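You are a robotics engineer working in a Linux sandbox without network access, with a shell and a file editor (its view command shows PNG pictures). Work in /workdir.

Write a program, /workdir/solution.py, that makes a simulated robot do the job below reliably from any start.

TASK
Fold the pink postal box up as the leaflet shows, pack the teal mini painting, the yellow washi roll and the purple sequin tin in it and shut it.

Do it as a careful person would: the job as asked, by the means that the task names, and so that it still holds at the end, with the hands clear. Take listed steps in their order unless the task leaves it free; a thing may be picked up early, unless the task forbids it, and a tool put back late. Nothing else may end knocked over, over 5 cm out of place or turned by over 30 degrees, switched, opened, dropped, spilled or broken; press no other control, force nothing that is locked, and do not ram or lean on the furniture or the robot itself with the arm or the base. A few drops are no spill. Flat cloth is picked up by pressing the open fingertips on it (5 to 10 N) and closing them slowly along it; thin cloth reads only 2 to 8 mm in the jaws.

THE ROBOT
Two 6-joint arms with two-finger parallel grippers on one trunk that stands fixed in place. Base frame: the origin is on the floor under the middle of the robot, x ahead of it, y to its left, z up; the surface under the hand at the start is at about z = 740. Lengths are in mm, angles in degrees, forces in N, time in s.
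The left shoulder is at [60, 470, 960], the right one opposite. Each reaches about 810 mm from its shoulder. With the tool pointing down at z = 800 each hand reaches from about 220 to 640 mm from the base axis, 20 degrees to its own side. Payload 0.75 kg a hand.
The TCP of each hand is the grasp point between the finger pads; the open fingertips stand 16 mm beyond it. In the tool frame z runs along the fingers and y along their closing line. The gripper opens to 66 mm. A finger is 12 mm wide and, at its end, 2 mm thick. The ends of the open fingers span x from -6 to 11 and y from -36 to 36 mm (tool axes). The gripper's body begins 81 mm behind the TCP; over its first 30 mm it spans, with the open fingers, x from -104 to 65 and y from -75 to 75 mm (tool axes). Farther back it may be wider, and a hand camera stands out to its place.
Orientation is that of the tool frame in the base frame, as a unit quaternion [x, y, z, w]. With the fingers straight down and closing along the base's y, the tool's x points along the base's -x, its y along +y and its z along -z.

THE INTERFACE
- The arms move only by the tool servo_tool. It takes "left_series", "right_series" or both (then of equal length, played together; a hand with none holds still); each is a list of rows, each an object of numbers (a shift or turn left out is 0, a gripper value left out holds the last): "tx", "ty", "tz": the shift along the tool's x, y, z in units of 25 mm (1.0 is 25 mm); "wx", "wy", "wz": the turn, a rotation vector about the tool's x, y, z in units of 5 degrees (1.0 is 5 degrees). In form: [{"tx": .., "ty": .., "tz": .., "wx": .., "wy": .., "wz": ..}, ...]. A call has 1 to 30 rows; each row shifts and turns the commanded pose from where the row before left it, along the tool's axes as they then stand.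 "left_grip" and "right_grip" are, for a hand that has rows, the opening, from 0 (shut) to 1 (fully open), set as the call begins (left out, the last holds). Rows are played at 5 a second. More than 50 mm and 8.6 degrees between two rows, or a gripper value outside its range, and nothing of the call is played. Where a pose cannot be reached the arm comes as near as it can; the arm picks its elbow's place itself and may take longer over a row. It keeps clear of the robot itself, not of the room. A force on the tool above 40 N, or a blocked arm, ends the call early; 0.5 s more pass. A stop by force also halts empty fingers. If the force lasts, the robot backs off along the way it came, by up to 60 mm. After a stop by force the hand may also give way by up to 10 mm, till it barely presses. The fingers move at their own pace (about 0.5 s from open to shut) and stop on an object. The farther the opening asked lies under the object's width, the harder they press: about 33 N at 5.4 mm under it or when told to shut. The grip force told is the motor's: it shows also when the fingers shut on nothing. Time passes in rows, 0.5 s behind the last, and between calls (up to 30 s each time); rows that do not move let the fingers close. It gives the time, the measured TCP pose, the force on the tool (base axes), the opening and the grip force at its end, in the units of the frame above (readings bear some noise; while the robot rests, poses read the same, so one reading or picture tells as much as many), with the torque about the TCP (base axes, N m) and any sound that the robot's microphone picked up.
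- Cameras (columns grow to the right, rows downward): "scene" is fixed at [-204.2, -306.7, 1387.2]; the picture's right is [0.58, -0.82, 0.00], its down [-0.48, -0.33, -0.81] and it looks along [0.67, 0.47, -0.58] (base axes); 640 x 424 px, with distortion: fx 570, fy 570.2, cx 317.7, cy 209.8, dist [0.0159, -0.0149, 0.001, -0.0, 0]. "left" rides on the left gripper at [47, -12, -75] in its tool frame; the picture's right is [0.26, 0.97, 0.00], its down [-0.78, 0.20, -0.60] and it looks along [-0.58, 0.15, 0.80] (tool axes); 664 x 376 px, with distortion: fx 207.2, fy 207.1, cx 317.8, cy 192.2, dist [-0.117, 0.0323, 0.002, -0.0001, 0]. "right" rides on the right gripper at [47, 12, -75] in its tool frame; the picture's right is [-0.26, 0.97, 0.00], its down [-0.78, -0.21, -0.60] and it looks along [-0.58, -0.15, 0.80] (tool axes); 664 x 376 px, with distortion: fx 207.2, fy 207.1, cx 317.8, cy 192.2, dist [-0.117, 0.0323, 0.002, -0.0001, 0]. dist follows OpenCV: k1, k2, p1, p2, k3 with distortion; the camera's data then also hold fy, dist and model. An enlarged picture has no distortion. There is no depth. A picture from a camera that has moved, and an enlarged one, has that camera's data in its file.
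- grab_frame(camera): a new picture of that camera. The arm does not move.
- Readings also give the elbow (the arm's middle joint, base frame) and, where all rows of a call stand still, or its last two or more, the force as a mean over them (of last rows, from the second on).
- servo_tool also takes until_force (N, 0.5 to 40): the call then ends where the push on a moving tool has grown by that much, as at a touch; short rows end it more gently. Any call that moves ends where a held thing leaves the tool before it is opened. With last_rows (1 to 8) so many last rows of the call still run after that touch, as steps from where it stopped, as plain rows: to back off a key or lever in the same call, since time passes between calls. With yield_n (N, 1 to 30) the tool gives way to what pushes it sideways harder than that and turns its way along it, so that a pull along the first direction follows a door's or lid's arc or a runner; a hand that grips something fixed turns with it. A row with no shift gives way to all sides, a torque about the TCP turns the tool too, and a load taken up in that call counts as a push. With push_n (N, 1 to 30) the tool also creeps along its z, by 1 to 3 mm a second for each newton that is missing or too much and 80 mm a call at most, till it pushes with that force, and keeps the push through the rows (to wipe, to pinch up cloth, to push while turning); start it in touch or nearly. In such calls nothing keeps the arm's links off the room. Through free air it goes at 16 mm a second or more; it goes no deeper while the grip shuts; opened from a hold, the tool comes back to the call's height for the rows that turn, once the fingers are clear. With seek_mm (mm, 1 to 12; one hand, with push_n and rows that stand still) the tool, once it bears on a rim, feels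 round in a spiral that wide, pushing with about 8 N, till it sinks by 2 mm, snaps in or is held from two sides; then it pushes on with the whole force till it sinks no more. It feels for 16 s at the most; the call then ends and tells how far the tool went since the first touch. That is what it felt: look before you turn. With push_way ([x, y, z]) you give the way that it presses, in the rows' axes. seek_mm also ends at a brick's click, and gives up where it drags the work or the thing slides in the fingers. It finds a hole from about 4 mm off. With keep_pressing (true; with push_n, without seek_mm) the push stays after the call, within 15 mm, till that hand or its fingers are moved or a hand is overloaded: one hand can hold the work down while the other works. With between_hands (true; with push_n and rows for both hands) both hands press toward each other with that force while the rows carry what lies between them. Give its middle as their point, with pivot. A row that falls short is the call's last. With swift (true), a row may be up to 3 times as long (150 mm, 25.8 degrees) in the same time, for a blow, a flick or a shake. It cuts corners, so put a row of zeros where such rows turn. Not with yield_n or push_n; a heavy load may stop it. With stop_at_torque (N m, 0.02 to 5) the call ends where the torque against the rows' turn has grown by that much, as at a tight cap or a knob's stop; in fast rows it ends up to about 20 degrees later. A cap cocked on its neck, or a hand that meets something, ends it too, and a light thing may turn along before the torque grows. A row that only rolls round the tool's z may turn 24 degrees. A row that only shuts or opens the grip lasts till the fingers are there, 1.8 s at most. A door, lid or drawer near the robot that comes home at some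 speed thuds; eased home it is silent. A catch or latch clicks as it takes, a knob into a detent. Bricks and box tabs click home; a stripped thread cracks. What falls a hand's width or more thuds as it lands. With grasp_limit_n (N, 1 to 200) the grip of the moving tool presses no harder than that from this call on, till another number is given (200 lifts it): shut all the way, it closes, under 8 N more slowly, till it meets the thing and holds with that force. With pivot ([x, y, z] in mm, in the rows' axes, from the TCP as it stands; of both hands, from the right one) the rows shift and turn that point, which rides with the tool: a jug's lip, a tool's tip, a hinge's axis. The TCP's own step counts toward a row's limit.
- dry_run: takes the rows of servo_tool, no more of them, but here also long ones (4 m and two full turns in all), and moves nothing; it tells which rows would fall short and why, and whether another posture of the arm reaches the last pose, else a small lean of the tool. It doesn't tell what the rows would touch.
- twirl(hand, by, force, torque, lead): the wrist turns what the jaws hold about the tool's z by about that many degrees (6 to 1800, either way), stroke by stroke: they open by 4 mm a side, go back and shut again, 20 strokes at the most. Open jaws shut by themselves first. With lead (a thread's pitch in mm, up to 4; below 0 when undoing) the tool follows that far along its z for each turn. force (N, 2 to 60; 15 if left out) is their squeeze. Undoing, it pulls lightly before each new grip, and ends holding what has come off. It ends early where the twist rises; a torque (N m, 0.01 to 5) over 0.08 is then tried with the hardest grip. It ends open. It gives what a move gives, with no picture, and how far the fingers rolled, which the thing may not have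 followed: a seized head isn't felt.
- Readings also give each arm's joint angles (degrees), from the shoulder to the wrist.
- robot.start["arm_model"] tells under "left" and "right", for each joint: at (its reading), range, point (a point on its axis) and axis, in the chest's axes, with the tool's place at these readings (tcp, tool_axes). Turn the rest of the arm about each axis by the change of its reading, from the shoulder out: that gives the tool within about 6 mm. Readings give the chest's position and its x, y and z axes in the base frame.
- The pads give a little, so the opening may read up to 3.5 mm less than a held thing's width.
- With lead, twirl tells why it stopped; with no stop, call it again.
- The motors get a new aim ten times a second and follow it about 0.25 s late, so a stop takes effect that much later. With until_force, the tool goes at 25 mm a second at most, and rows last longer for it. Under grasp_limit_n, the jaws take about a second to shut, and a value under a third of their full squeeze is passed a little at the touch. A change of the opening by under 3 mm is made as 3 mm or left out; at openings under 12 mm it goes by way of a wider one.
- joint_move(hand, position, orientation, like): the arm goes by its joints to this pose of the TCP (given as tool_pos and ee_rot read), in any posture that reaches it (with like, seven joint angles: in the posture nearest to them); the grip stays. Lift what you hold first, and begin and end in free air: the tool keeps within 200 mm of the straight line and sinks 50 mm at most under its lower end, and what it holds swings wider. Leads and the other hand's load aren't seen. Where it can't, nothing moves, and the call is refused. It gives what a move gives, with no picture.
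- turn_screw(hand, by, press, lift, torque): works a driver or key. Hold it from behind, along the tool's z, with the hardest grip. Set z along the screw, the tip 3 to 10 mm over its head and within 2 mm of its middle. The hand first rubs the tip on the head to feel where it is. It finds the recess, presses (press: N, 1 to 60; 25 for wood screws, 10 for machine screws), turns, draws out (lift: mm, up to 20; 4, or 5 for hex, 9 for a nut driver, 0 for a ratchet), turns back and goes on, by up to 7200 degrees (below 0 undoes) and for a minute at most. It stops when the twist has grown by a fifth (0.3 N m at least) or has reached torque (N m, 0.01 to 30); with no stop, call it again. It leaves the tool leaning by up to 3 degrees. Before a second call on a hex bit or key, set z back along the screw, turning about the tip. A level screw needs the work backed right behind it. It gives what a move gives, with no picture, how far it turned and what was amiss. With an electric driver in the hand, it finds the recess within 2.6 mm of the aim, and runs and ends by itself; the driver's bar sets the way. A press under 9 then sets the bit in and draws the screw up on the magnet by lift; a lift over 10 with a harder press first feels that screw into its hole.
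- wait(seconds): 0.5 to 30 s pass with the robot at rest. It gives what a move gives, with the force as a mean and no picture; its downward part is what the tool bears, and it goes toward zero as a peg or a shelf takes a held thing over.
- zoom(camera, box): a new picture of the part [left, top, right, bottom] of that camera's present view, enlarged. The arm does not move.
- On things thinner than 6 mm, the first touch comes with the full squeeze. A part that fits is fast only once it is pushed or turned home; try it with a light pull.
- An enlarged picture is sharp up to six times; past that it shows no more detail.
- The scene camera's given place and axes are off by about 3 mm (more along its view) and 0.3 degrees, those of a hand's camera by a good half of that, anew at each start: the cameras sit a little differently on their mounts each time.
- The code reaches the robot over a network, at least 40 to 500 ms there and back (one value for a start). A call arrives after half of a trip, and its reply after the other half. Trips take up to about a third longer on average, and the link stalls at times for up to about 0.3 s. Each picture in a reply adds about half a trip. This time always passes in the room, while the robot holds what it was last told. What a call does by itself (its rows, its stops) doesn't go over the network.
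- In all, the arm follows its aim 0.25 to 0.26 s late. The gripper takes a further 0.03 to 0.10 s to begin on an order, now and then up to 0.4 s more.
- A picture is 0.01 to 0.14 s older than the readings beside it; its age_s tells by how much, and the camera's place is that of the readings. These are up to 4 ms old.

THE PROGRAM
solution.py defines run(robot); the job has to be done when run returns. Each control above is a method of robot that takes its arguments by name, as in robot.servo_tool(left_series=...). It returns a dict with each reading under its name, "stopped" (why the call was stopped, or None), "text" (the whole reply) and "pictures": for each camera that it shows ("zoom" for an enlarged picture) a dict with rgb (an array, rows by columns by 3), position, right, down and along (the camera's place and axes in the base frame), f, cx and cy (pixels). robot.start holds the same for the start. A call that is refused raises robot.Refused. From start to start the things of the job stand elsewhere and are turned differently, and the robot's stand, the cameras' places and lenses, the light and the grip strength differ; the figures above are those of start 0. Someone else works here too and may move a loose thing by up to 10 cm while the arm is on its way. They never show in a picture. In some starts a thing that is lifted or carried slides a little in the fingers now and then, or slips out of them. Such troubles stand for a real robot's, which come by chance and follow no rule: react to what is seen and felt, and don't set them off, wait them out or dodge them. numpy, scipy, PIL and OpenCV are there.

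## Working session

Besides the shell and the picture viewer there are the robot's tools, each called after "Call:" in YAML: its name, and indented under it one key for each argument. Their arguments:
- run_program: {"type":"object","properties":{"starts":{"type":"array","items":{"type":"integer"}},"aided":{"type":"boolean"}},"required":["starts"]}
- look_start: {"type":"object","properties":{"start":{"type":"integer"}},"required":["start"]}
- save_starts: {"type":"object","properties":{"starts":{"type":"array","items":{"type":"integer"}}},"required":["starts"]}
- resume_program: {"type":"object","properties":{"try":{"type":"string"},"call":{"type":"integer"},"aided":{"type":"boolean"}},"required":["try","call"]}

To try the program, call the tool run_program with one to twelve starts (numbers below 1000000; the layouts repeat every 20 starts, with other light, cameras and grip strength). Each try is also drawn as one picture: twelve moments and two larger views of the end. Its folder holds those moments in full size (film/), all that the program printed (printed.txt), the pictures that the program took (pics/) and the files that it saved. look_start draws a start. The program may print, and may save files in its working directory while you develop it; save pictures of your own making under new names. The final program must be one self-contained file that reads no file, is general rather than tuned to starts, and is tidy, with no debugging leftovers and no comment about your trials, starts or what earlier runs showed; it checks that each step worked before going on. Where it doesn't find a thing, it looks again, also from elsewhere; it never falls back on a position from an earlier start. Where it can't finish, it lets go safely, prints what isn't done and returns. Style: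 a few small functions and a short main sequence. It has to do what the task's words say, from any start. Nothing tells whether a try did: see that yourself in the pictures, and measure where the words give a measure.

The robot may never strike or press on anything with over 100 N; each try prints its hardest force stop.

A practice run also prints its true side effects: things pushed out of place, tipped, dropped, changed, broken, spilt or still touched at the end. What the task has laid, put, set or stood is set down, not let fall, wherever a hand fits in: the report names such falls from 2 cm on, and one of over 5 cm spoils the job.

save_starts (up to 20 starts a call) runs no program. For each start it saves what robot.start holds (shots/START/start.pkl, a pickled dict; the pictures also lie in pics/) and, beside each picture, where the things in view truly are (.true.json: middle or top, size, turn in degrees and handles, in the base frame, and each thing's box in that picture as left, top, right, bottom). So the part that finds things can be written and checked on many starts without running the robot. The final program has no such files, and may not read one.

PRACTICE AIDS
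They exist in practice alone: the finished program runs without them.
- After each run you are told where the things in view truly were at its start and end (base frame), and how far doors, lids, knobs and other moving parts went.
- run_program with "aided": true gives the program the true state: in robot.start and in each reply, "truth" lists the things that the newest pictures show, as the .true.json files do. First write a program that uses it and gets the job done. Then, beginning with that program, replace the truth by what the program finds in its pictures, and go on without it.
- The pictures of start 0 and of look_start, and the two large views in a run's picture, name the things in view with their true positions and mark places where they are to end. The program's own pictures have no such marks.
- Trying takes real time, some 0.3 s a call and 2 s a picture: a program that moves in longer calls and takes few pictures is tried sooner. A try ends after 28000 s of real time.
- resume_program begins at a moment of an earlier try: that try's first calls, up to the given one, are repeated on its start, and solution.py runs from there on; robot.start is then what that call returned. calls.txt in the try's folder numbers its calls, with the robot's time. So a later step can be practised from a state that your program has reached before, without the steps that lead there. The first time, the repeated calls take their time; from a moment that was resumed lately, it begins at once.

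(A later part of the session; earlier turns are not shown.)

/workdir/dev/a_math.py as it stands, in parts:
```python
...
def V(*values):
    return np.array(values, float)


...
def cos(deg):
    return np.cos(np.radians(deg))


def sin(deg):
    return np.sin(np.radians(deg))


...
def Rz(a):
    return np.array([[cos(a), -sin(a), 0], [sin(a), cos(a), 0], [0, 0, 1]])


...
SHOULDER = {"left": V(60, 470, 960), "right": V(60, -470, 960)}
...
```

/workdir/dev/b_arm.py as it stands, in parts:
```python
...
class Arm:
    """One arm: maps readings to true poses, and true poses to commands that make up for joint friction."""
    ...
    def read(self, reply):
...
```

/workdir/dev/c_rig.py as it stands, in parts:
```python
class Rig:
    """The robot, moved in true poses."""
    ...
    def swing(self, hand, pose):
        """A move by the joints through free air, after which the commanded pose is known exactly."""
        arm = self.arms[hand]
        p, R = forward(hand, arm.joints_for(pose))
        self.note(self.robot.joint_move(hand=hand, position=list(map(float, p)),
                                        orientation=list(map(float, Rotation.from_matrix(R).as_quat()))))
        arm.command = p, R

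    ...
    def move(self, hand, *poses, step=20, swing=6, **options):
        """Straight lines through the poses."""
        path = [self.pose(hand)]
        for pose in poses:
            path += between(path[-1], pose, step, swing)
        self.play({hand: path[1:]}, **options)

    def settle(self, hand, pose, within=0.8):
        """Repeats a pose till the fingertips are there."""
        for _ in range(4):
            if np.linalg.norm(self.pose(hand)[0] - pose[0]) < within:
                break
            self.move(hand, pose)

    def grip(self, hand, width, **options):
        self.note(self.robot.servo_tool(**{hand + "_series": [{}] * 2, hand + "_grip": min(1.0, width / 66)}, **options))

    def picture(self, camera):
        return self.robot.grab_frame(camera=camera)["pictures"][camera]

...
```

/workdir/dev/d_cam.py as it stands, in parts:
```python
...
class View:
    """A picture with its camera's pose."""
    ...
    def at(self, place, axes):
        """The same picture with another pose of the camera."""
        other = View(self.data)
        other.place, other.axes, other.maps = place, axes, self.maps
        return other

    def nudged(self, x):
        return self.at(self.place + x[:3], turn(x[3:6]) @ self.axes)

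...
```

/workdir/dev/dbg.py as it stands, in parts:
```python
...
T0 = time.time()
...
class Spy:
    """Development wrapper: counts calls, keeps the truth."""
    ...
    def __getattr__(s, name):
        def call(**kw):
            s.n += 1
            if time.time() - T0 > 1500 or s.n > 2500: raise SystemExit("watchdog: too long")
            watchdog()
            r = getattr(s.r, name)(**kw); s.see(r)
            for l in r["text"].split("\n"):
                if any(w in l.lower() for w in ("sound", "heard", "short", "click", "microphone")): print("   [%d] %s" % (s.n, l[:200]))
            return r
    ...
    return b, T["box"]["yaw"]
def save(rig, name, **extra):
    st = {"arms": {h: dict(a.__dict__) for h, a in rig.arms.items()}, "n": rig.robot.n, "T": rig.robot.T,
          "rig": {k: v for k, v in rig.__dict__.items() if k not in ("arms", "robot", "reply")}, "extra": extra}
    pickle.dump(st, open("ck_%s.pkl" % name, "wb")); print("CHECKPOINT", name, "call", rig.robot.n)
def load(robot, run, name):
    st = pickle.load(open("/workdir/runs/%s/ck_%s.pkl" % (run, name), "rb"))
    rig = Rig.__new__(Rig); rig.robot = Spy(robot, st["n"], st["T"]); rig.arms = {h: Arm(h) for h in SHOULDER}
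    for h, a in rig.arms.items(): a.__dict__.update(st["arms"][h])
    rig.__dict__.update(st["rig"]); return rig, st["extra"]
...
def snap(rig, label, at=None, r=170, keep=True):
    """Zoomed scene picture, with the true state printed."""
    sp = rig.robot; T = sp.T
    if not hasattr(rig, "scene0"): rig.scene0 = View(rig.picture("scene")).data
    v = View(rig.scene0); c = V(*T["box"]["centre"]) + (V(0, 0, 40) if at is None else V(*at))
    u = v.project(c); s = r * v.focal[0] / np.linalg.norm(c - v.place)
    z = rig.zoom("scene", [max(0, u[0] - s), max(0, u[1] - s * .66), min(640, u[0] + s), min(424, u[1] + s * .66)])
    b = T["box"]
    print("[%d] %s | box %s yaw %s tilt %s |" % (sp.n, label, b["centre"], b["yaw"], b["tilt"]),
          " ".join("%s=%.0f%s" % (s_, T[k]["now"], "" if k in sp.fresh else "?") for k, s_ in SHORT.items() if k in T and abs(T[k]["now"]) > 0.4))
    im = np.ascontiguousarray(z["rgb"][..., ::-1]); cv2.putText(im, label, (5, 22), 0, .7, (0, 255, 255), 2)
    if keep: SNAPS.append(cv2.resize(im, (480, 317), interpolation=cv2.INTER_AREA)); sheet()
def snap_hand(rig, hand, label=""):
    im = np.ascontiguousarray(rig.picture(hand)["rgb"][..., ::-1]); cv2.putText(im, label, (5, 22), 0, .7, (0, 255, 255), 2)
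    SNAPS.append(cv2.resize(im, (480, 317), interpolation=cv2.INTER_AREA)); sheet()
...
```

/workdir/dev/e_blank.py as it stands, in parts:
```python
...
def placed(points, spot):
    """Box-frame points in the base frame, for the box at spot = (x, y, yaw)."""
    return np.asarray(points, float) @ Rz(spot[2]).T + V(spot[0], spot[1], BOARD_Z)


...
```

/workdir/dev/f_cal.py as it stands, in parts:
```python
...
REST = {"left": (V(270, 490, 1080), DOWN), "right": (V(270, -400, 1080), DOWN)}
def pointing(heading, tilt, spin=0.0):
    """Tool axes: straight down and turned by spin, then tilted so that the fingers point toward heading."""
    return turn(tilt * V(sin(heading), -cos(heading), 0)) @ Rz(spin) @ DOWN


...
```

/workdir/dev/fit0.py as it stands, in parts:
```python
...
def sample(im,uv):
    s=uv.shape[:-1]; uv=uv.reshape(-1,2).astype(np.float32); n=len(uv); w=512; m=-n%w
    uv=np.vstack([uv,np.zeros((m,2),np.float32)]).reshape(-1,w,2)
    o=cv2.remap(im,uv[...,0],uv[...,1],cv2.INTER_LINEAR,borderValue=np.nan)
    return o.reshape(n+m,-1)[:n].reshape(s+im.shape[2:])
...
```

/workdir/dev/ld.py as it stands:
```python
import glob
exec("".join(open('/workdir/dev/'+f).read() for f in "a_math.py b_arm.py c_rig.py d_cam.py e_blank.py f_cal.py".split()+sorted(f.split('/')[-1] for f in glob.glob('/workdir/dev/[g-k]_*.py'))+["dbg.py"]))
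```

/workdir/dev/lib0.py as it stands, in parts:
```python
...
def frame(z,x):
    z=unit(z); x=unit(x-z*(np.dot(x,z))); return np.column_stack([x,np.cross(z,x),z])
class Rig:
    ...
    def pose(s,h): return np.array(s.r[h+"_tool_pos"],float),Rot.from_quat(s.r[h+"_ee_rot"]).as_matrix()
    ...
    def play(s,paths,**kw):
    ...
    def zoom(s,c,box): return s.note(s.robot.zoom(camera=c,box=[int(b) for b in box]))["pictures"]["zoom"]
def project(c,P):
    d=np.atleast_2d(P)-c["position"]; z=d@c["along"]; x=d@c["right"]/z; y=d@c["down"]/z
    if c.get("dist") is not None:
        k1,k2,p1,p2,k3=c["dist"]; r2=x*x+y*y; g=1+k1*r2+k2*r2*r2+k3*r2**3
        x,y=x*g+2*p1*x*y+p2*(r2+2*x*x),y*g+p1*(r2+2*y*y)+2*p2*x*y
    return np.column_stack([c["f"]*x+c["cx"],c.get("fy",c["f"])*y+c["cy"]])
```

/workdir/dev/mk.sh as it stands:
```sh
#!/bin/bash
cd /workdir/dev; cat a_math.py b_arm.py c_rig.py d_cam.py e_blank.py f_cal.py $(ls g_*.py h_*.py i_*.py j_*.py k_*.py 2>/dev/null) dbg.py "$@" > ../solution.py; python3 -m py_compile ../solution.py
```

Call:
resume_program:
  try: "009_start12"
  call: 43
  aided: true

```text
start 12: the program ran to its end; ended at 178 s after 43 calls; force stops 0; side effects: order box front is still touched; picture: runs/010_start12/film.png
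truly, at the start (base frame, mm): pink postal box middle [413.0, 68.0, 749.0], turned -1.0 degrees; teal mini painting middle [472.0, -270.0, 756.0], turned -38.0 degrees; pink postal box inside top [413.0, 69.0, 751.0], turned -1.0 degrees; yellow washi roll middle [556.0, -235.0, 756.0], turned -40.0 degrees; purple sequin tin middle [323.0, -183.0, 756.0], turned -18.0 degrees; pink postal box left front ear middle [305.0, -24.0, 749.0], turned to -0.0 degrees (shut 90.0, open 0.0); pink postal box left side middle [306.0, 69.0, 749.0], turned to -0.0 degrees (shut 90.0, open 0.0); pink postal box front wall middle [412.0, -34.0, 749.0], turned to -0.0 degrees (shut 90.0, open 0.0); parcel project board middle [398.0, 75.0, 744.0], turned -91.0 degrees; pink postal box wall top middle [411.0, -72.0, 749.0], turned to 0.0 degrees (shut 90.0, open 0.0); pink postal box left back ear middle [307.0, 162.0, 749.0], turned to 0.0 degrees (shut 90.0, open 0.0); pink postal box inner wall middle [411.0, -110.0, 749.0], turned to 0.0 degrees (shut 90.0, open 0.0); pink postal box back wall middle [414.0, 170.0, 749.0], turned to -0.0 degrees (shut 90.0, open 0.0); pink postal box right front ear middle [518.0, -26.0, 749.0], turned to -0.0 degrees (shut 90.0, open 0.0); pink postal box right side middle [520.0, 67.0, 749.0], turned to -0.0 degrees (shut 90.0, open 0.0); pink postal box right back ear middle [520.0, 159.0, 749.0], turned to 0.0 degrees (shut 90.0, open 0.0)
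truly, at the end (base frame, mm): pink postal box middle [414.0, 69.0, 749.0], turned 0.0 degrees; teal mini painting middle [472.0, -270.0, 756.0], turned -38.0 degrees; pink postal box inside top [414.0, 71.0, 751.0], turned 0.0 degrees; yellow washi roll middle [556.0, -235.0, 756.0], turned -40.0 degrees; purple sequin tin middle [323.0, -183.0, 756.0], turned -18.0 degrees; pink postal box front wall middle [413.0, -32.0, 749.0], turned to -0.0 degrees (shut 90.0, open 0.0); pink postal box wall top middle [413.0, -71.0, 749.0], turned to 0.2 degrees (shut 90.0, open 0.0); pink postal box inner wall middle [413.0, -109.0, 750.0], turned to -0.0 degrees (shut 90.0, open 0.0); pink postal box left front ear middle [307.0, -23.0, 750.0], turned to 0.0 degrees (shut 90.0, open 0.0); pink postal box right front ear middle [520.0, -24.0, 749.0], turned to 0.0 degrees (shut 90.0, open 0.0); parcel project board middle [398.0, 75.0, 744.0], turned -91.0 degrees; pink postal box left back ear middle [308.0, 163.0, 750.0], turned to -0.0 degrees (shut 90.0, open 0.0); pink postal box left side middle [308.0, 70.0, 750.0], turned to 1.2 degrees (shut 90.0, open 0.0); pink postal box back wall middle [415.0, 171.0, 749.0], turned to -0.0 degrees (shut 90.0, open 0.0); pink postal box right side middle [521.0, 69.0, 749.0], turned to -0.0 degrees (shut 90.0, open 0.0); pink postal box left lid wing middle [324.0, 271.0, 749.0], turned to 0.0 degrees (shut 90.0, open 0.0)
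truly, parts that move: pink postal box left front ear turns from 90 (shut) to 0 (open) degrees: -0 at the start, -0 to -0 on the way, 0 at the end; pink postal box left side turns from 90 (shut) to 0 (open) degrees: -0 at the start, -0 to 1.8 on the way, 1.2 at the end; pink postal box front wall turns from 90 (shut) to 0 (open) degrees: -0 at the start, -0 to -0 on the way, -0 at the end; pink postal box wall top turns from 90 (shut) to 0 (open) degrees: 0 at the start, 0 to 0.2 on the way, 0.2 at the end; pink postal box left back ear turns from 90 (shut) to 0 (open) degrees: 0 at the start, 0 to 0 on the way, -0 at the end; pink postal box inner wall turns from 90 (shut) to 0 (open) degrees: 0 at the start, 0 to 0 on the way, -0 at the end; pink postal box back wall turns from 90 (shut) to 0 (open) degrees: -0 at the start, -0 to -0 on the way, -0 at the end; pink postal box right front ear turns from 90 (shut) to 0 (open) degrees: -0 at the start, -0 to -0 on the way, 0 at the end
[  -0.4 -109.1    8. ] [-8.7 -7.5  9. ]
[   2.2 -105.9    7.7] [-12.4 -13.   19.3]
[-148.    19.6    1.8] [-1.4  1.6  3.9]
[-147.8   19.2    0.2] [ 1.7 -2.3  4.5]
[-147.8   19.1    0.2] [0.3 0.5 8.9]
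[-146.1   19.2    0. ] [-6.7  8.8  3.9]
[-144.3   19.4   -0.1] [-4.5  4.4  3.4]
[-142.3   18.6   -0.2] [-7.1  8.7  3.7]
[-140.5   19.    -0.2] [-6.5  9.1  2.8]
[62] touch | box [414.0, 69.0, 749.0] yaw 0.0 tilt 0 | 
[-140.4   19.7    2.1] [ 0.  -1.6 -7.4]
[65] a5 | box [414.0, 69.0, 749.0] yaw -1.0 tilt 0 | Ln=2
[-139.2   20.7    8.5] [ 0.  -2.3 -6.1]
[67] a10 | box [414.0, 69.0, 749.0] yaw -1.0 tilt 0 | Ln=1
[-136.6   18.7   18.8] [ 0.  -0.4 -8.2]
[69] a20 | box [414.0, 69.0, 749.0] yaw -1.0 tilt 0 | Ln=1
[-125.    19.5   39.1] [-1.   1.1 -7.8]
[72] a40 | box [414.0, 69.0, 749.0] yaw -1.0 tilt 0 | Ln=1
[-107.    18.6   53.8] [-7.4  9.  -0.5]
[74] a60 | box [414.0, 69.0, 749.0] yaw -1.0 tilt 0 | Ln=1
[-72.8  17.8  64.8] [-8.6 10.5  0.7]
[77] a90 | box [414.0, 69.0, 749.0] yaw -1.0 tilt 0 | Ln=1
[79] free | box [414.0, 69.0, 749.0] yaw 0.0 tilt 0 | Ln=1
[82] wait | box [414.0, 69.0, 749.0] yaw 0.0 tilt 0 | Ln=1
[84] wait | box [414.0, 69.0, 749.0] yaw 0.0 tilt 0 | Ln=1
[86] wait | box [414.0, 69.0, 749.0] yaw 0.0 tilt 0 | Ln=1
```

View /workdir/runs/010_start12/sheet.png

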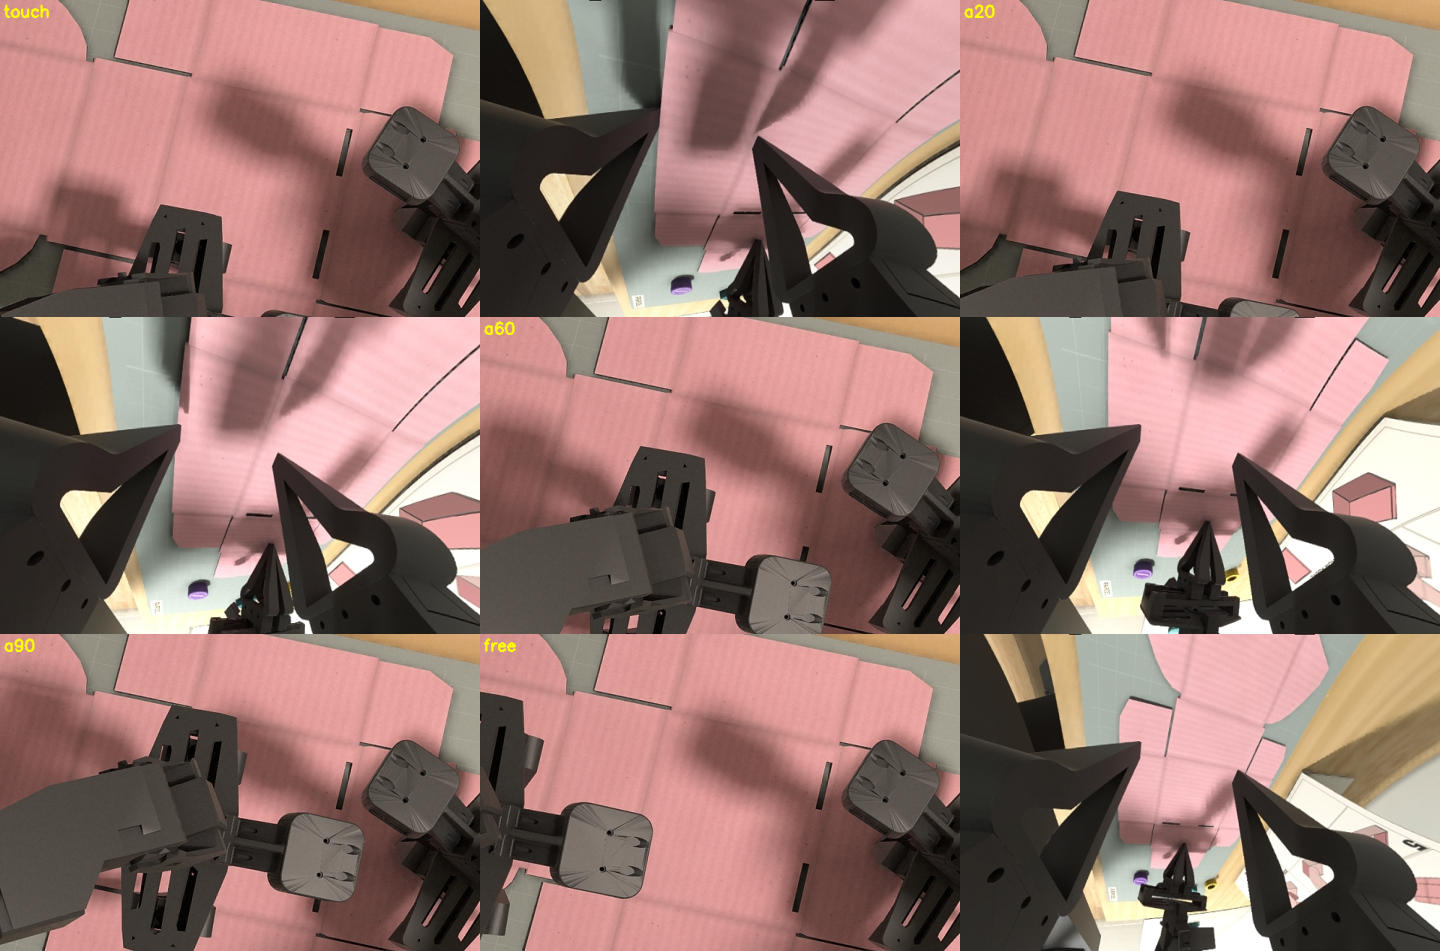

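```bash
cd /workdir/dev; cat > e6.py <<'E'
def run(robot):
    rig,_=load(robot,"009_start12","cal"); spot=rig.spot
    P=lambda *a: placed(a,spot)
    rig.grip("left",66); rig.grip("right",66)
    sc=View(rig.picture("scene")).nudged(rig.fix); out=[]
    tip=P(-20,-20,190)
    for hd,tl,roll in [(-55,85,r) for r in(0,30,60,90,120,150)]+[(-55,60,90),(-55,40,0),(-55,110,0),(-55,110,90),(-55,135,90),(-55,135,0)]:
        R=pointing(hd,tl,hd)@Rz(roll)
        rig.swing("left",(tip+(40*Z if tl>100 else 0),R)); p,R=rig.pose("left"); u=sc.project(p-90*R[:,2])
        out.append((p,R,View(rig.zoom("scene",[u[0]-150,max(0,u[1]-100),u[0]+150,u[1]+100])).nudged(rig.fix).__dict__))
    pickle.dump(out,open("out.pkl","wb"))
    rig.swing("left",REST["left"])
    Rr=pointing(90,35,90)
    rig.move("right",(P(20,-100,40),Rr)); rig.move("right",(P(20,-100,9),Rr),step=6); print(rig.pose("right")[0]-P(0,0,0),rig.arms["right"].force)
    rig.move("right",(P(20,-100,-1),Rr),step=3,free=False); print(rig.pose("right")[0]-P(0,0,0),rig.arms["right"].force)
    R=pointing(0,20,-90); s=np.sign(R[0,1]); off=33*s*R[:,1]
    def pad(): return (rig.pose("left")[0]-33*s*rig.pose("left")[1][:,1]-P(0,0,0))@Rz(spot[2])
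    rig.move("left",(P(-146,0,40)+off,R)); rig.move("left",(P(-146,0,4)+off,R),step=6); rig.settle("left",(P(-146,0,4)+off,R))
    for z in(2,0.5): rig.move("left",(P(-146,0,z)+off,R),free=False); print(pad(),rig.arms["left"].force)
    for x,z in((-143,.5),(-140,.5),(-138.5,3),(-137,6),(-135.5,9)): rig.move("left",(P(x,0,z)+off,R),free=False); print(pad(),rig.arms["left"].force); snap(rig,"x",keep=False)
    snap_hand(rig,"left")
    a0=8
    for a in(14,20,40,60,90):
        rig.play({"left":[(P(-71.5-62*cos(t),0,62*sin(t))+off,R) for t in np.linspace(a0,a,6)[1:]]},free=False); a0=a
        print(pad(),rig.arms["left"].force); snap(rig,"a%d"%a,keep=a in(60,))
        if a in(20,60): snap_hand(rig,"left")
    rig.move("left",(P(-100,0,100)+off,R),(P(-100,120,120)+off,R),step=8); snap(rig,"free"); snap_hand(rig,"left")
    for i in range(3): rig.robot.wait(seconds=10); snap(rig,"wait",keep=False)
E
./mk.sh e6.py
```

```text
(no output)
```

Call:
resume_program:
  try: "009_start12"
  call: 43
  aided: true

```text
start 12: the program crashed; ended at 113 s after 20 calls; force stops 0; side effects: none; picture: runs/011_start12/film.png
truly, at the start (base frame, mm): pink postal box middle [413.0, 68.0, 749.0], turned -1.0 degrees; teal mini painting middle [472.0, -270.0, 756.0], turned -38.0 degrees; pink postal box inside top [413.0, 69.0, 751.0], turned -1.0 degrees; yellow washi roll middle [556.0, -235.0, 756.0], turned -40.0 degrees; purple sequin tin middle [323.0, -183.0, 756.0], turned -18.0 degrees; pink postal box left front ear middle [305.0, -24.0, 749.0], turned to -0.0 degrees (shut 90.0, open 0.0); pink postal box left side middle [306.0, 69.0, 749.0], turned to -0.0 degrees (shut 90.0, open 0.0); pink postal box front wall middle [412.0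, -34.0, 749.0], turned to -0.0 degrees (shut 90.0, open 0.0); parcel project board middle [398.0, 75.0, 744.0], turned -91.0 degrees; pink postal box wall top middle [411.0, -72.0, 749.0], turned to 0.0 degrees (shut 90.0, open 0.0); pink postal box left back ear middle [307.0, 162.0, 749.0], turned to 0.0 degrees (shut 90.0, open 0.0); pink postal box inner wall middle [411.0, -110.0, 749.0], turned to 0.0 degrees (shut 90.0, open 0.0); pink postal box back wall middle [414.0, 170.0, 749.0], turned to -0.0 degrees (shut 90.0, open 0.0); pink postal box right front ear middle [518.0, -26.0, 749.0], turned to -0.0 degrees (shut 90.0, open 0.0); pink postal box right side middle [520.0, 67.0, 749.0], turned to -0.0 degrees (shut 90.0, open 0.0); pink postal box right back ear middle [520.0, 159.0, 749.0], turned to 0.0 degrees (shut 90.0, open 0.0)
truly, at the end (base frame, mm): pink postal box middle [413.0, 68.0, 749.0], turned -1.0 degrees; teal mini painting middle [472.0, -270.0, 756.0], turned -38.0 degrees; pink postal box inside top [413.0, 69.0, 751.0], turned -1.0 degrees; yellow washi roll middle [556.0, -235.0, 756.0], turned -40.0 degrees; purple sequin tin middle [323.0, -183.0, 756.0], turned -18.0 degrees; parcel project board middle [398.0, 75.0, 744.0], turned -91.0 degrees; pink postal box left side middle [306.0, 69.0, 749.0], turned to -0.0 degrees (shut 90.0, open 0.0); pink postal box front wall middle [412.0, -34.0, 749.0], turned to -0.0 degrees (shut 90.0, open 0.0); pink postal box back wall middle [414.0, 170.0, 749.0], turned to -0.0 degrees (shut 90.0, open 0.0); pink postal box left front ear middle [305.0, -24.0, 749.0], turned to -0.0 degrees (shut 90.0, open 0.0); pink postal box left back ear middle [307.0, 162.0, 749.0], turned to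 0.0 degrees (shut 90.0, open 0.0); pink postal box wall top middle [411.0, -72.0, 749.0], turned to 0.0 degrees (shut 90.0, open 0.0); pink postal box right side middle [520.0, 67.0, 749.0], turned to -0.0 degrees (shut 90.0, open 0.0); pink postal box right front ear middle [518.0, -26.0, 749.0], turned to -0.0 degrees (shut 90.0, open 0.0); pink postal box right back ear middle [520.0, 159.0, 749.0], turned to 0.0 degrees (shut 90.0, open 0.0); pink postal box inner wall middle [411.0, -110.0, 749.0], turned to 0.0 degrees (shut 90.0, open 0.0)
truly, parts that move: pink postal box left front ear turns from 90 (shut) to 0 (open) degrees: -0 at the start, -0 to -0 on the way, -0 at the end; pink postal box left side turns from 90 (shut) to 0 (open) degrees: -0 at the start, -0 to -0 on the way, -0 at the end; pink postal box front wall turns from 90 (shut) to 0 (open) degrees: -0 at the start, -0 to -0 on the way, -0 at the end; pink postal box wall top turns from 90 (shut) to 0 (open) degrees: 0 at the start, 0 to 0 on the way, 0 at the end; pink postal box left back ear turns from 90 (shut) to 0 (open) degrees: 0 at the start, 0 to 0 on the way, 0 at the end; pink postal box inner wall turns from 90 (shut) to 0 (open) degrees: 0 at the start, 0 to 0 on the way, 0 at the end; pink postal box back wall turns from 90 (shut) to 0 (open) degrees: -0 at the start, -0 to -0 on the way, -0 at the end; pink postal box right front ear turns from 90 (shut) to 0 (open) degrees: -0 at the start, -0 to -0 on the way, -0 at the end
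Traceback (most recent call last):
  File "solution.py", line 589, in run
    rig.swing("left",(tip+(40*Z if tl>100 else 0),R)); p,R=rig.pose("left"); u=sc.project(p-90*R[:,2])
    ~~~~~~~~~^^^^^^^^^^^^^^^^^^^^^^^^^^^^^^^^^^^^^^^^
  File "solution.py", line 247, in swing
    self.note(self.robot.joint_move(hand=hand, position=list(map(float, p)),
              ~~~~~~~~~~~~~~~~~~~~~^^^^^^^^^^^^^^^^^^^^^^^^^^^^^^^^^^^^^^^^^
  File "solution.py", line 539, in call
    r = getattr(s.r, name)(**kw); s.see(r)
Refused: it found no way there; nothing moved
```

```bash
cd /workdir/dev; sed -i 's/,(-55,110,0),(-55,110,90),(-55,135,90),(-55,135,0)\]/,(-100,85,0),(-100,85,90)]/' e6.py
python3 - <<'E'
s=open('e6.py').read()
s=s.replace('''        rig.swing("left",(tip+(40*Z if tl>100 else 0),R)); p,R''','''        try: rig.swing("left",(tip if hd>-90 else V(260,-30,960),R))
        except robot.Refused: continue
        p,R''')
open('e6.py','w').write(s)
E
./mk.sh e6.py
```

```text
(no output)
```

Call:
resume_program:
  try: "009_start12"
  call: 43
  aided: true

```text
start 12: the program ran to its end; ended at 211 s after 68 calls; force stops 0; side effects: order box front is still touched; picture: runs/012_start12/film.png
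truly, at the start (base frame, mm): pink postal box middle [413.0, 68.0, 749.0], turned -1.0 degrees; teal mini painting middle [472.0, -270.0, 756.0], turned -38.0 degrees; pink postal box inside top [413.0, 69.0, 751.0], turned -1.0 degrees; yellow washi roll middle [556.0, -235.0, 756.0], turned -40.0 degrees; purple sequin tin middle [323.0, -183.0, 756.0], turned -18.0 degrees; pink postal box left front ear middle [305.0, -24.0, 749.0], turned to -0.0 degrees (shut 90.0, open 0.0); pink postal box left side middle [306.0, 69.0, 749.0], turned to -0.0 degrees (shut 90.0, open 0.0); pink postal box front wall middle [412.0, -34.0, 749.0], turned to -0.0 degrees (shut 90.0, open 0.0); parcel project board middle [398.0, 75.0, 744.0], turned -91.0 degrees; pink postal box wall top middle [411.0, -72.0, 749.0], turned to 0.0 degrees (shut 90.0, open 0.0); pink postal box left back ear middle [307.0, 162.0, 749.0], turned to 0.0 degrees (shut 90.0, open 0.0); pink postal box inner wall middle [411.0, -110.0, 749.0], turned to 0.0 degrees (shut 90.0, open 0.0); pink postal box back wall middle [414.0, 170.0, 749.0], turned to -0.0 degrees (shut 90.0, open 0.0); pink postal box right front ear middle [518.0, -26.0, 749.0], turned to -0.0 degrees (shut 90.0, open 0.0); pink postal box right side middle [520.0, 67.0, 749.0], turned to -0.0 degrees (shut 90.0, open 0.0); pink postal box right back ear middle [520.0, 159.0, 749.0], turned to 0.0 degrees (shut 90.0, open 0.0)
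truly, at the end (base frame, mm): pink postal box middle [414.0, 69.0, 749.0], turned -1.0 degrees; teal mini painting middle [472.0, -270.0, 756.0], turned -38.0 degrees; pink postal box inside top [414.0, 70.0, 751.0], turned -1.0 degrees; yellow washi roll middle [556.0, -235.0, 756.0], turned -40.0 degrees; purple sequin tin middle [323.0, -183.0, 756.0], turned -18.0 degrees; pink postal box front wall middle [413.0, -33.0, 749.0], turned to 0.0 degrees (shut 90.0, open 0.0); pink postal box wall top middle [413.0, -72.0, 749.0], turned to 0.1 degrees (shut 90.0, open 0.0); pink postal box inner wall middle [412.0, -109.0, 749.0], turned to -0.0 degrees (shut 90.0, open 0.0); pink postal box right front ear middle [520.0, -25.0, 749.0], turned to 0.0 degrees (shut 90.0, open 0.0); parcel project board middle [398.0, 75.0, 744.0], turned -91.0 degrees; pink postal box left front ear middle [307.0, -23.0, 750.0], turned to 0.0 degrees (shut 90.0, open 0.0); pink postal box right side middle [521.0, 68.0, 749.0], turned to -0.0 degrees (shut 90.0, open 0.0); pink postal box left back ear middle [308.0, 162.0, 750.0], turned to -0.0 degrees (shut 90.0, open 0.0); pink postal box back wall middle [415.0, 170.0, 749.0], turned to -0.0 degrees (shut 90.0, open 0.0); pink postal box left side middle [307.0, 70.0, 750.0], turned to 1.1 degrees (shut 90.0, open 0.0); pink postal box left lid wing middle [324.0, 271.0, 749.0], turned to 0.0 degrees (shut 90.0, open 0.0)
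truly, parts that move: pink postal box left front ear turns from 90 (shut) to 0 (open) degrees: -0 at the start, -0 to -0 on the way, 0 at the end; pink postal box left side turns from 90 (shut) to 0 (open) degrees: -0 at the start, -0 to 1.4 on the way, 1.1 at the end; pink postal box front wall turns from 90 (shut) to 0 (open) degrees: -0 at the start, -0 to -0 on the way, 0 at the end; pink postal box wall top turns from 90 (shut) to 0 (open) degrees: 0 at the start, 0 to 0.1 on the way, 0.1 at the end; pink postal box left back ear turns from 90 (shut) to 0 (open) degrees: 0 at the start, 0 to 0 on the way, -0 at the end; pink postal box inner wall turns from 90 (shut) to 0 (open) degrees: 0 at the start, 0 to 0 on the way, -0 at the end; pink postal box back wall turns from 90 (shut) to 0 (open) degrees: -0 at the start, -0 to -0 on the way, -0 at the end; pink postal box right front ear turns from 90 (shut) to 0 (open) degrees: -0 at the start, -0 to -0 on the way, 0 at the end
[ 19.6 -99.2   9.8] [-11.  -10.    6.1]
[ 21.3 -97.2   7.9] [-13.4 -12.   14.3]
[-145.8   -0.8    2.4] [ 2.3 -1.2  4.5]
[-146.2   -0.2    0.5] [ 1.4 -3.9  9.2]
[-143.    -0.3    0.3] [-5.8  9.5  3.7]
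[81] x | box [413.0, 68.0, 749.0] yaw -1.0 tilt 0 | 
[-141.    -0.2    0.3] [-8.3 11.7  4. ]
[83] x | box [413.0, 68.0, 749.0] yaw -1.0 tilt 0 | 
[-141.1   -0.6    2.1] [ 0.2 -5.9 -6.4]
[85] x | box [413.0, 68.0, 749.0] yaw -1.0 tilt 0 | Ln=1
[-139.1   -0.8    5.5] [ 4.6 -8.5 -7.2]
[87] x | box [414.0, 68.0, 749.0] yaw -1.0 tilt 0 | Ln=1
[-135.7    0.1    8.5] [-0.5  0.7 -6.9]
[89] x | box [414.0, 68.0, 749.0] yaw -1.0 tilt 0 | Ln=1
[-132.1    0.8   14.3] [-1.   1.2 -7. ]
[92] a14 | box [414.0, 68.0, 749.0] yaw -1.0 tilt 0 | Ln=1
[-129.7   -1.2   20.6] [ 0.1 -0.5 -8.2]
[94] a20 | box [414.0, 68.0, 749.0] yaw -1.0 tilt 0 | Ln=1
[-119.1   -1.1   39.7] [-0.4  0.1 -7.4]
[97] a40 | box [414.0, 68.0, 749.0] yaw -1.0 tilt 0 | Ln=1
[-102.1   -1.1   53.1] [-1.9  0.8 -7.2]
[99] a60 | box [414.0, 68.0, 749.0] yaw -1.0 tilt 0 | Ln=1
[-71.3  -1.5  61.4] [-7.7 11.8  1.4]
[102] a90 | box [414.0, 68.0, 749.0] yaw -1.0 tilt 0 | Ln=1
[104] free | box [414.0, 68.0, 749.0] yaw -1.0 tilt 0 | Ln=1
[107] wait | box [414.0, 69.0, 749.0] yaw -1.0 tilt 0 | Ln=1
[109] wait | box [414.0, 69.0, 749.0] yaw -1.0 tilt 0 | Ln=1
[111] wait | box [414.0, 69.0, 749.0] yaw -1.0 tilt 0 | Ln=1
```

```bash
cd /workdir/dev; cat > e7.py <<'E'
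def run(robot):
    rig,_=load(robot,"009_start12","cal"); spot=rig.spot
    P=lambda *a: placed(a,spot)
    rig.grip("left",66); rig.grip("right",66)
    Rr=pointing(90,35,90)
    rig.move("right",(P(20,-100,40),Rr)); rig.move("right",(P(20,-100,9),Rr),step=6)
    rig.move("right",(P(18,-103,-10),Rr),step=3,free=False); print(rig.pose("right")[0]-P(0,0,0),rig.arms["right"].force)
    for tilt,intr in((20,6),(20,10),(8,10),(35,10),(20,15)):
        R=pointing(0,tilt,-90); s=np.sign(R[0,1]); off=33*s*R[:,1]
        def pad(): return (rig.pose("left")[0]-33*s*rig.pose("left")[1][:,1]-P(0,0,0))@Rz(spot[2])
        rig.move("left",(P(-146,0,40)+off,R)); rig.move("left",(P(-146,0,4)+off,R),step=6); rig.settle("left",(P(-146,0,4)+off,R))
        rig.move("left",(P(-145,0,1)+off,R),free=False); print(pad(),rig.arms["left"].force)
        rig.move("left",(P(-141+intr,0,1)+off,R),step=3,free=False); print(pad(),rig.arms["left"].force)
        r=70-intr
        rig.play({"left":[(P(-71.5-r*cos(t),0,1+r*sin(t))+off,R) for t in np.linspace(0,30,9)[1:]]},free=False)
        print(pad(),rig.arms["left"].force); snap(rig,"t%d i%d"%(tilt,intr),keep=False); snap_hand(rig,"left")
        if rig.robot.T["left side"]["now"]>10: break
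    a0=30
    for a in(45,60,90):
        rig.play({"left":[(P(-71.5-r*cos(t),0,1+r*sin(t))+off,R) for t in np.linspace(a0,a,6)[1:]]},free=False); a0=a
        print(pad(),rig.arms["left"].force); snap(rig,"a%d"%a,keep=a in(60,))
        if a in(60,): snap_hand(rig,"left")
    rig.move("left",(P(-100,0,100)+off,R),(P(-100,120,120)+off,R),step=8); snap(rig,"free"); snap_hand(rig,"left")
    for i in range(3): rig.robot.wait(seconds=10); snap(rig,"wait",keep=False)
E
./mk.sh e7.py
cat > t9.py <<'E'
exec(open('ld.py').read())
out=pickle.load(open('../runs/012_start12/out.pkl','rb')); print(len(out))
xs,ys,zs=np.arange(-130,90,2.),np.arange(-100,100,2.),np.arange(-220,10,2.)
G=np.stack(np.meshgrid(xs,ys,zs,indexing='ij'),-1); keep=np.zeros(G.shape[:3])
for p,R,d in out:
    v=View(d['data']).at(d['place'],d['axes']); im=v.rgb.astype(np.float32)
    bg=((im.sum(2)>330)|(im.max(2)-im.min(2)>32)).astype(np.float32); bg=cv2.erode(bg,np.ones((3,3)))
    for i in range(len(xs)): keep[i]+=np.nan_to_num(sample(bg,v.project(G[i]@R.T+p)))>.5
occ=keep<1
for k in range(len(zs)-5,0,-5):
    o=occ[:,:,k]; 
    if o.any(): i,j=np.nonzero(o); w=abs(ys[j])>32; print(zs[k],'x',xs[i].min(),xs[i].max(),'y',ys[j].min(),ys[j].max(),'x of |y|>32',(xs[i][w].min(),xs[i][w].max()) if w.any() else '')
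a=np.hstack([occ.any(1).T,occ.any(0).T,np.pad(occ[:,:,(zs>-150)].any(2),((0,5),(0,0)))])
cv2.imwrite('/tmp/a.png',cv2.resize(a.astype(np.uint8)*255,None,fx=3,fy=3,interpolation=0))
E
python3 t9.py | sed 's/np.float64//g'
```

```text
10
-10.0 x 10.0 10.0 y -38.0 -38.0 x of |y|>32 ((10.0), (10.0))
-70.0 x -28.0 26.0 y -62.0 62.0 x of |y|>32 ((-28.0), (26.0))
-80.0 x -24.0 20.0 y -62.0 62.0 x of |y|>32 ((-24.0), (20.0))
-90.0 x -26.0 58.0 y -76.0 76.0 x of |y|>32 ((-26.0), (30.0))
-100.0 x -38.0 62.0 y -76.0 76.0 x of |y|>32 ((-24.0), (40.0))
-110.0 x -40.0 30.0 y -76.0 72.0 x of |y|>32 ((-32.0), (24.0))
-120.0 x -108.0 20.0 y -24.0 32.0 x of |y|>32 
-130.0 x -114.0 14.0 y -38.0 28.0 x of |y|>32 ((-14.0), (-12.0))
-140.0 x -106.0 14.0 y -30.0 30.0 x of |y|>32 
-150.0 x -82.0 18.0 y -30.0 18.0 x of |y|>32 
-160.0 x -30.0 32.0 y -26.0 36.0 x of |y|>32 ((0.0), (6.0))
-170.0 x -28.0 34.0 y -28.0 36.0 x of |y|>32 ((0.0), (16.0))
-180.0 x -24.0 32.0 y -24.0 28.0 x of |y|>32 
-190.0 x -32.0 30.0 y -30.0 32.0 x of |y|>32 
-200.0 x -32.0 22.0 y -28.0 30.0 x of |y|>32 
-210.0 x -30.0 34.0 y -30.0 30.0 x of |y|>32 
```

Call:
resume_program:
  try: "009_start12"
  call: 43
  aided: true

```text
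start 12: the program ran to its end; ended at 185 s after 44 calls; force stops 0; side effects: order box front is still touched; picture: runs/013_start12/film.png
truly, at the start (base frame, mm): pink postal box middle [413.0, 68.0, 749.0], turned -1.0 degrees; teal mini painting middle [472.0, -270.0, 756.0], turned -38.0 degrees; pink postal box inside top [413.0, 69.0, 751.0], turned -1.0 degrees; yellow washi roll middle [556.0, -235.0, 756.0], turned -40.0 degrees; purple sequin tin middle [323.0, -183.0, 756.0], turned -18.0 degrees; pink postal box left front ear middle [305.0, -24.0, 749.0], turned to -0.0 degrees (shut 90.0, open 0.0); pink postal box left side middle [306.0, 69.0, 749.0], turned to -0.0 degrees (shut 90.0, open 0.0); pink postal box front wall middle [412.0, -34.0, 749.0], turned to -0.0 degrees (shut 90.0, open 0.0); parcel project board middle [398.0, 75.0, 744.0], turned -91.0 degrees; pink postal box wall top middle [411.0, -72.0, 749.0], turned to 0.0 degrees (shut 90.0, open 0.0); pink postal box left back ear middle [307.0, 162.0, 749.0], turned to 0.0 degrees (shut 90.0, open 0.0); pink postal box inner wall middle [411.0, -110.0, 749.0], turned to 0.0 degrees (shut 90.0, open 0.0); pink postal box back wall middle [414.0, 170.0, 749.0], turned to -0.0 degrees (shut 90.0, open 0.0); pink postal box right front ear middle [518.0, -26.0, 749.0], turned to -0.0 degrees (shut 90.0, open 0.0); pink postal box right side middle [520.0, 67.0, 749.0], turned to -0.0 degrees (shut 90.0, open 0.0); pink postal box right back ear middle [520.0, 159.0, 749.0], turned to 0.0 degrees (shut 90.0, open 0.0)
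truly, at the end (base frame, mm): pink postal box middle [416.0, 69.0, 749.0], turned -1.0 degrees; teal mini painting middle [473.0, -270.0, 756.0], turned -38.0 degrees; pink postal box inside top [416.0, 70.0, 751.0], turned -1.0 degrees; yellow washi roll middle [556.0, -235.0, 756.0], turned -40.0 degrees; purple sequin tin middle [323.0, -183.0, 756.0], turned -18.0 degrees; pink postal box front wall middle [414.0, -33.0, 749.0], turned to -0.0 degrees (shut 90.0, open 0.0); pink postal box wall top middle [413.0, -72.0, 749.0], turned to 0.2 degrees (shut 90.0, open 0.0); pink postal box inner wall middle [412.0, -109.0, 749.0], turned to -0.0 degrees (shut 90.0, open 0.0); pink postal box right front ear middle [521.0, -26.0, 750.0], turned to 0.6 degrees (shut 90.0, open 0.0); pink postal box left front ear middle [318.0, -22.0, 774.0], turned to 0.0 degrees (shut 90.0, open 0.0); parcel project board middle [398.0, 75.0, 744.0], turned -91.0 degrees; pink postal box left back ear middle [321.0, 163.0, 774.0], turned to -0.0 degrees (shut 90.0, open 0.0); pink postal box right side middle [523.0, 66.0, 749.0], turned to -0.0 degrees (shut 90.0, open 0.0); pink postal box left side middle [319.0, 71.0, 774.0], turned to 44.4 degrees (shut 90.0, open 0.0); pink postal box back wall middle [418.0, 170.0, 749.0], turned to -0.0 degrees (shut 90.0, open 0.0); pink postal box left lid wing middle [328.0, 272.0, 749.0], turned to 0.0 degrees (shut 90.0, open 0.0)
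truly, parts that move: pink postal box left front ear turns from 90 (shut) to 0 (open) degrees: -0 at the start, -0 to -0 on the way, 0 at the end; pink postal box left side turns from 90 (shut) to 0 (open) degrees: -0 at the start, -0 to 89.5 on the way, 44.4 at the end; pink postal box front wall turns from 90 (shut) to 0 (open) degrees: -0 at the start, -0 to 0.6 on the way, -0 at the end; pink postal box wall top turns from 90 (shut) to 0 (open) degrees: 0 at the start, 0 to 0.2 on the way, 0.2 at the end; pink postal box left back ear turns from 90 (shut) to 0 (open) degrees: 0 at the start, 0 to 0 on the way, -0 at the end; pink postal box inner wall turns from 90 (shut) to 0 (open) degrees: 0 at the start, 0 to 0 on the way, -0 at the end; pink postal box back wall turns from 90 (shut) to 0 (open) degrees: -0 at the start, -1 to -0 on the way, -0 at the end; pink postal box right front ear turns from 90 (shut) to 0 (open) degrees: -0 at the start, -0 to 0.6 on the way, 0.6 at the end
[ 21.7 -98.2   7.9] [-0.6 -3.2 21.3]
[-143.9   -0.8    2.7] [-4.3  6.5  2.7]
[-140.7    0.5    0.2] [-11.   14.4   5.9]
[-129.7    1.3   28.6] [-0.5  1.4 -7.5]
[59] t20 i6 | box [414.0, 68.0, 749.0] yaw -1.0 tilt 0 | Ln=1
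[-144.6    0.7    1.1] [-2.3  5.5  4. ]
[-140.    -0.7    0.3] [-14.8  15.1   7.7]
[-135.2   -0.6   23.9] [-8.   0.9 -7.7]
[70] t20 i10 | box [415.0, 69.0, 750.0] yaw -1.0 tilt 1 | Ln=20 eff=1 F=1 B=-1
[-125.6   -1.9   40.9] [-9.8  7.2 -3.9]
[73] a45 | box [416.0, 69.0, 749.0] yaw -1.0 tilt 0 | Ln=36 eff=1
[-107.9   -2.6   57.8] [-10.7   8.9   2.4]
[75] a60 | box [416.0, 68.0, 749.0] yaw -1.0 tilt 0 | Ln=56 eff=1
[-68.8  -2.2  71.1] [-8.6 12.8 12.1]
[78] a90 | box [416.0, 68.0, 749.0] yaw -1.0 tilt 0 | Ln=90 eff=1
[80] free | box [416.0, 68.0, 749.0] yaw -1.0 tilt 0 | Ln=44 eff=1
[83] wait | box [416.0, 69.0, 749.0] yaw -1.0 tilt 0 | Ln=44 eff=1
[85] wait | box [416.0, 69.0, 749.0] yaw -1.0 tilt 0 | Ln=44 eff=1
[87] wait | box [416.0, 69.0, 749.0] yaw -1.0 tilt 0 | Ln=44 eff=1
```

View /tmp/a.png

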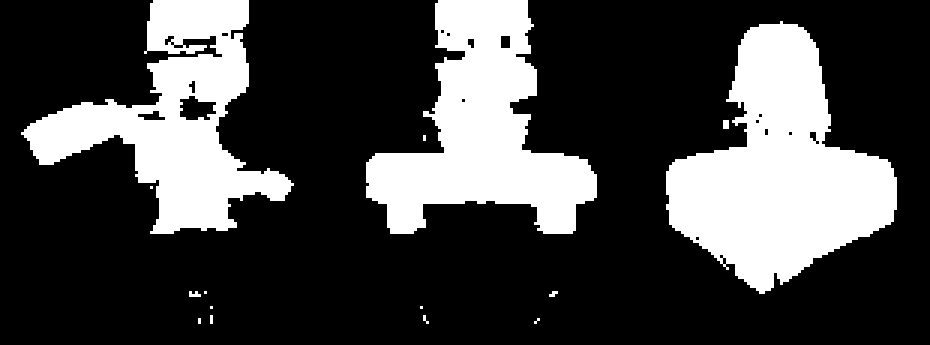

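```bash
cd /workdir/dev; python3 - <<'E'
s=open('dbg.py').read()
a=s.index("def save(rig"); b=s.index("SHORT =")
s=s[:a]+'''STATES = {}
def state_of(rig):
    return pickle.dumps({"arms": {h: dict(a.__dict__) for h, a in rig.arms.items()}, "n": rig.robot.n, "T": rig.robot.T,
          "rig": {k: (v.__dict__ if k == "box" else v) for k, v in rig.__dict__.items() if k not in ("arms", "robot", "reply")}})
def mark(rig, name): print("MARK", name, "call", rig.robot.n)
def load(robot, run, n):
    if isinstance(n, str): st = pickle.load(open("/workdir/runs/%s/ck_%s.pkl" % (run, n), "rb"))
    else: st = pickle.loads(pickle.load(open("/workdir/runs/%s/states.pkl" % run, "rb"))[n])
    rig = Rig.__new__(Rig); rig.robot = Spy(robot, st["n"], st["T"]); rig.arms = {h: Arm(h) for h in SHOULDER}
    for h, a in rig.arms.items(): a.__dict__.update(st["arms"][h])
    rig.__dict__.update(st["rig"]); rig.robot.rig = rig
    if "box" in st["rig"]: rig.box = Box.__new__(Box); rig.box.__dict__.update(st["rig"]["box"])
    return rig
def fresh(robot):
    spy = Spy(robot); rig = Rig(spy); spy.rig = rig; return rig
def run(robot):
    import traceback
    rig = load(robot, *FROM) if FROM else fresh(robot)
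    try: trial(rig)
    except Exception: print("".join(traceback.format_exc().splitlines(True)[-9:]))
    finally:
        STATES[rig.robot.n] = state_of(rig); pickle.dump(STATES, open("states.pkl", "wb")); print("END call", rig.robot.n, "real %.0f s" % (time.time() - T0))
'''+s[b:]
s=s.replace('''            s.n += 1
            if time''','''            if "rig" in s.__dict__: STATES[s.n] = state_of(s.rig)
            s.n += 1
            if time''')
s=s.replace('rig.scene0 = View(rig.picture("scene")).data','rig.scene0 = dict(rig.picture("scene"), rgb=None)')
open('dbg.py','w').write(s)
# commit the commanded pose only when the rows are sent
s=open('c_rig.py').read()
open('c_rig.py','w').write(s)
E
python3 - <<'E'
s=open('/workdir/dev/dbg.py').read()
s=s.replace('''            if "rig" in s.__dict__: STATES[s.n] = state_of(s.rig)
''','''            if "rig" in s.__dict__ and s.n not in STATES: STATES[s.n] = state_of(s.rig)
''')
s+='''
_play = Rig.play
def play_saved(self, *a, **k):
    STATES[self.robot.n] = state_of(self); return _play(self, *a, **k)
Rig.play = play_saved
def true_spot(rig):
    """The box's true spot in the program's own frame."""
    T = rig.robot.T
    b = T["box"]; yaw = b["yaw"]
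    if "shift0" not in rig.__dict__: rig.shift0 = rig.spot[:2] - V(*TRUE0)
    a, c = (V(*T[k]["pivot"]) for k in ("left side", "right side"))
    return V(*(V(*b["centre"][:2]) + rig.shift0), yaw)
'''
open('/workdir/dev/dbg.py','w').write(s)
E
cat > e8.py <<'E'
FROM=("009_start12","cal"); TRUE0=(413,68)
def trial(rig):
    true_spot(rig)
    P=lambda *a: placed(a,rig.spot)
    rig.grip("left",66); rig.grip("right",66)
    Rr=pointing(90,35,90)
    def hold():
        rig.move("right",(P(20,-100,40),Rr)); rig.move("right",(P(20,-100,9),Rr),step=6)
        rig.move("right",(P(18,-103,-10),Rr),step=3,free=False)
    hold()
    for tilt,intr in((20,11),(20,11),(20,15)):
        R=pointing(0,tilt,-90); s=np.sign(R[0,1]); off=33*s*R[:,1]
        def pad(): return (rig.pose("left")[0]-33*s*rig.pose("left")[1][:,1]-P(0,0,0))@Rz(rig.spot[2])
        rig.move("left",(P(-146,0,40)+off,R)); rig.move("left",(P(-146,0,4)+off,R),step=6); rig.settle("left",(P(-146,0,4)+off,R))
        rig.move("left",(P(-145,0,1)+off,R),free=False)
        rig.move("left",(P(-141+intr,0,1)+off,R),step=3,free=False)
        r=70-intr
        rig.play({"left":[(P(-71.5-r*cos(t),0,1+r*sin(t))+off,R) for t in np.linspace(0,30,9)[1:]]},free=False)
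        snap(rig,"t%d i%d"%(tilt,intr),keep=False)
        if rig.robot.T["left side"]["now"]>10: break
    rig.play({"left":[(P(-71.5-r*cos(t),0,1+r*sin(t))+off,R) for t in np.linspace(30,90,12)[1:]]},free=False)
    rig.move("left",(P(-100,0,100)+off,R),step=8); snap(rig,"free"); mark(rig,"up")
    rig.move("right",(P(20,-100,40),Rr),step=6); rig.grip("left",0)
    R=pointing(0,25,-90)
    rig.move("left",(P(-140,0,80),R),(P(-130,0,42),R))
    for x,z in((-114,44),(-106,48),(-96,53),(-86,55)):
        rig.move("left",(P(x,0,z),R),step=3); print(rig.pose("left")[0]-P(0,0,0)); snap(rig,"unheld",keep=False)
    rig.move("left",(P(-110,0,45),R)); snap(rig,"back"); rig.spot=true_spot(rig)
    hold()
    for top in(110,130,150,165):
        path=[(P(-71.5-50*cos(t)-4*sin(t),0,1.5+50*sin(t)-3*cos(t)),R) for t in np.linspace(50,top,14)]
        rig.move("left",path[0]); rig.play({"left":path}); snap(rig,"over %d"%top,keep=False)
        rig.play({"left":path[::-1]}); snap(rig,"rest"); 
    snap_hand(rig,"left")
E
./mk.sh e8.py
```

```text
(no output)
```

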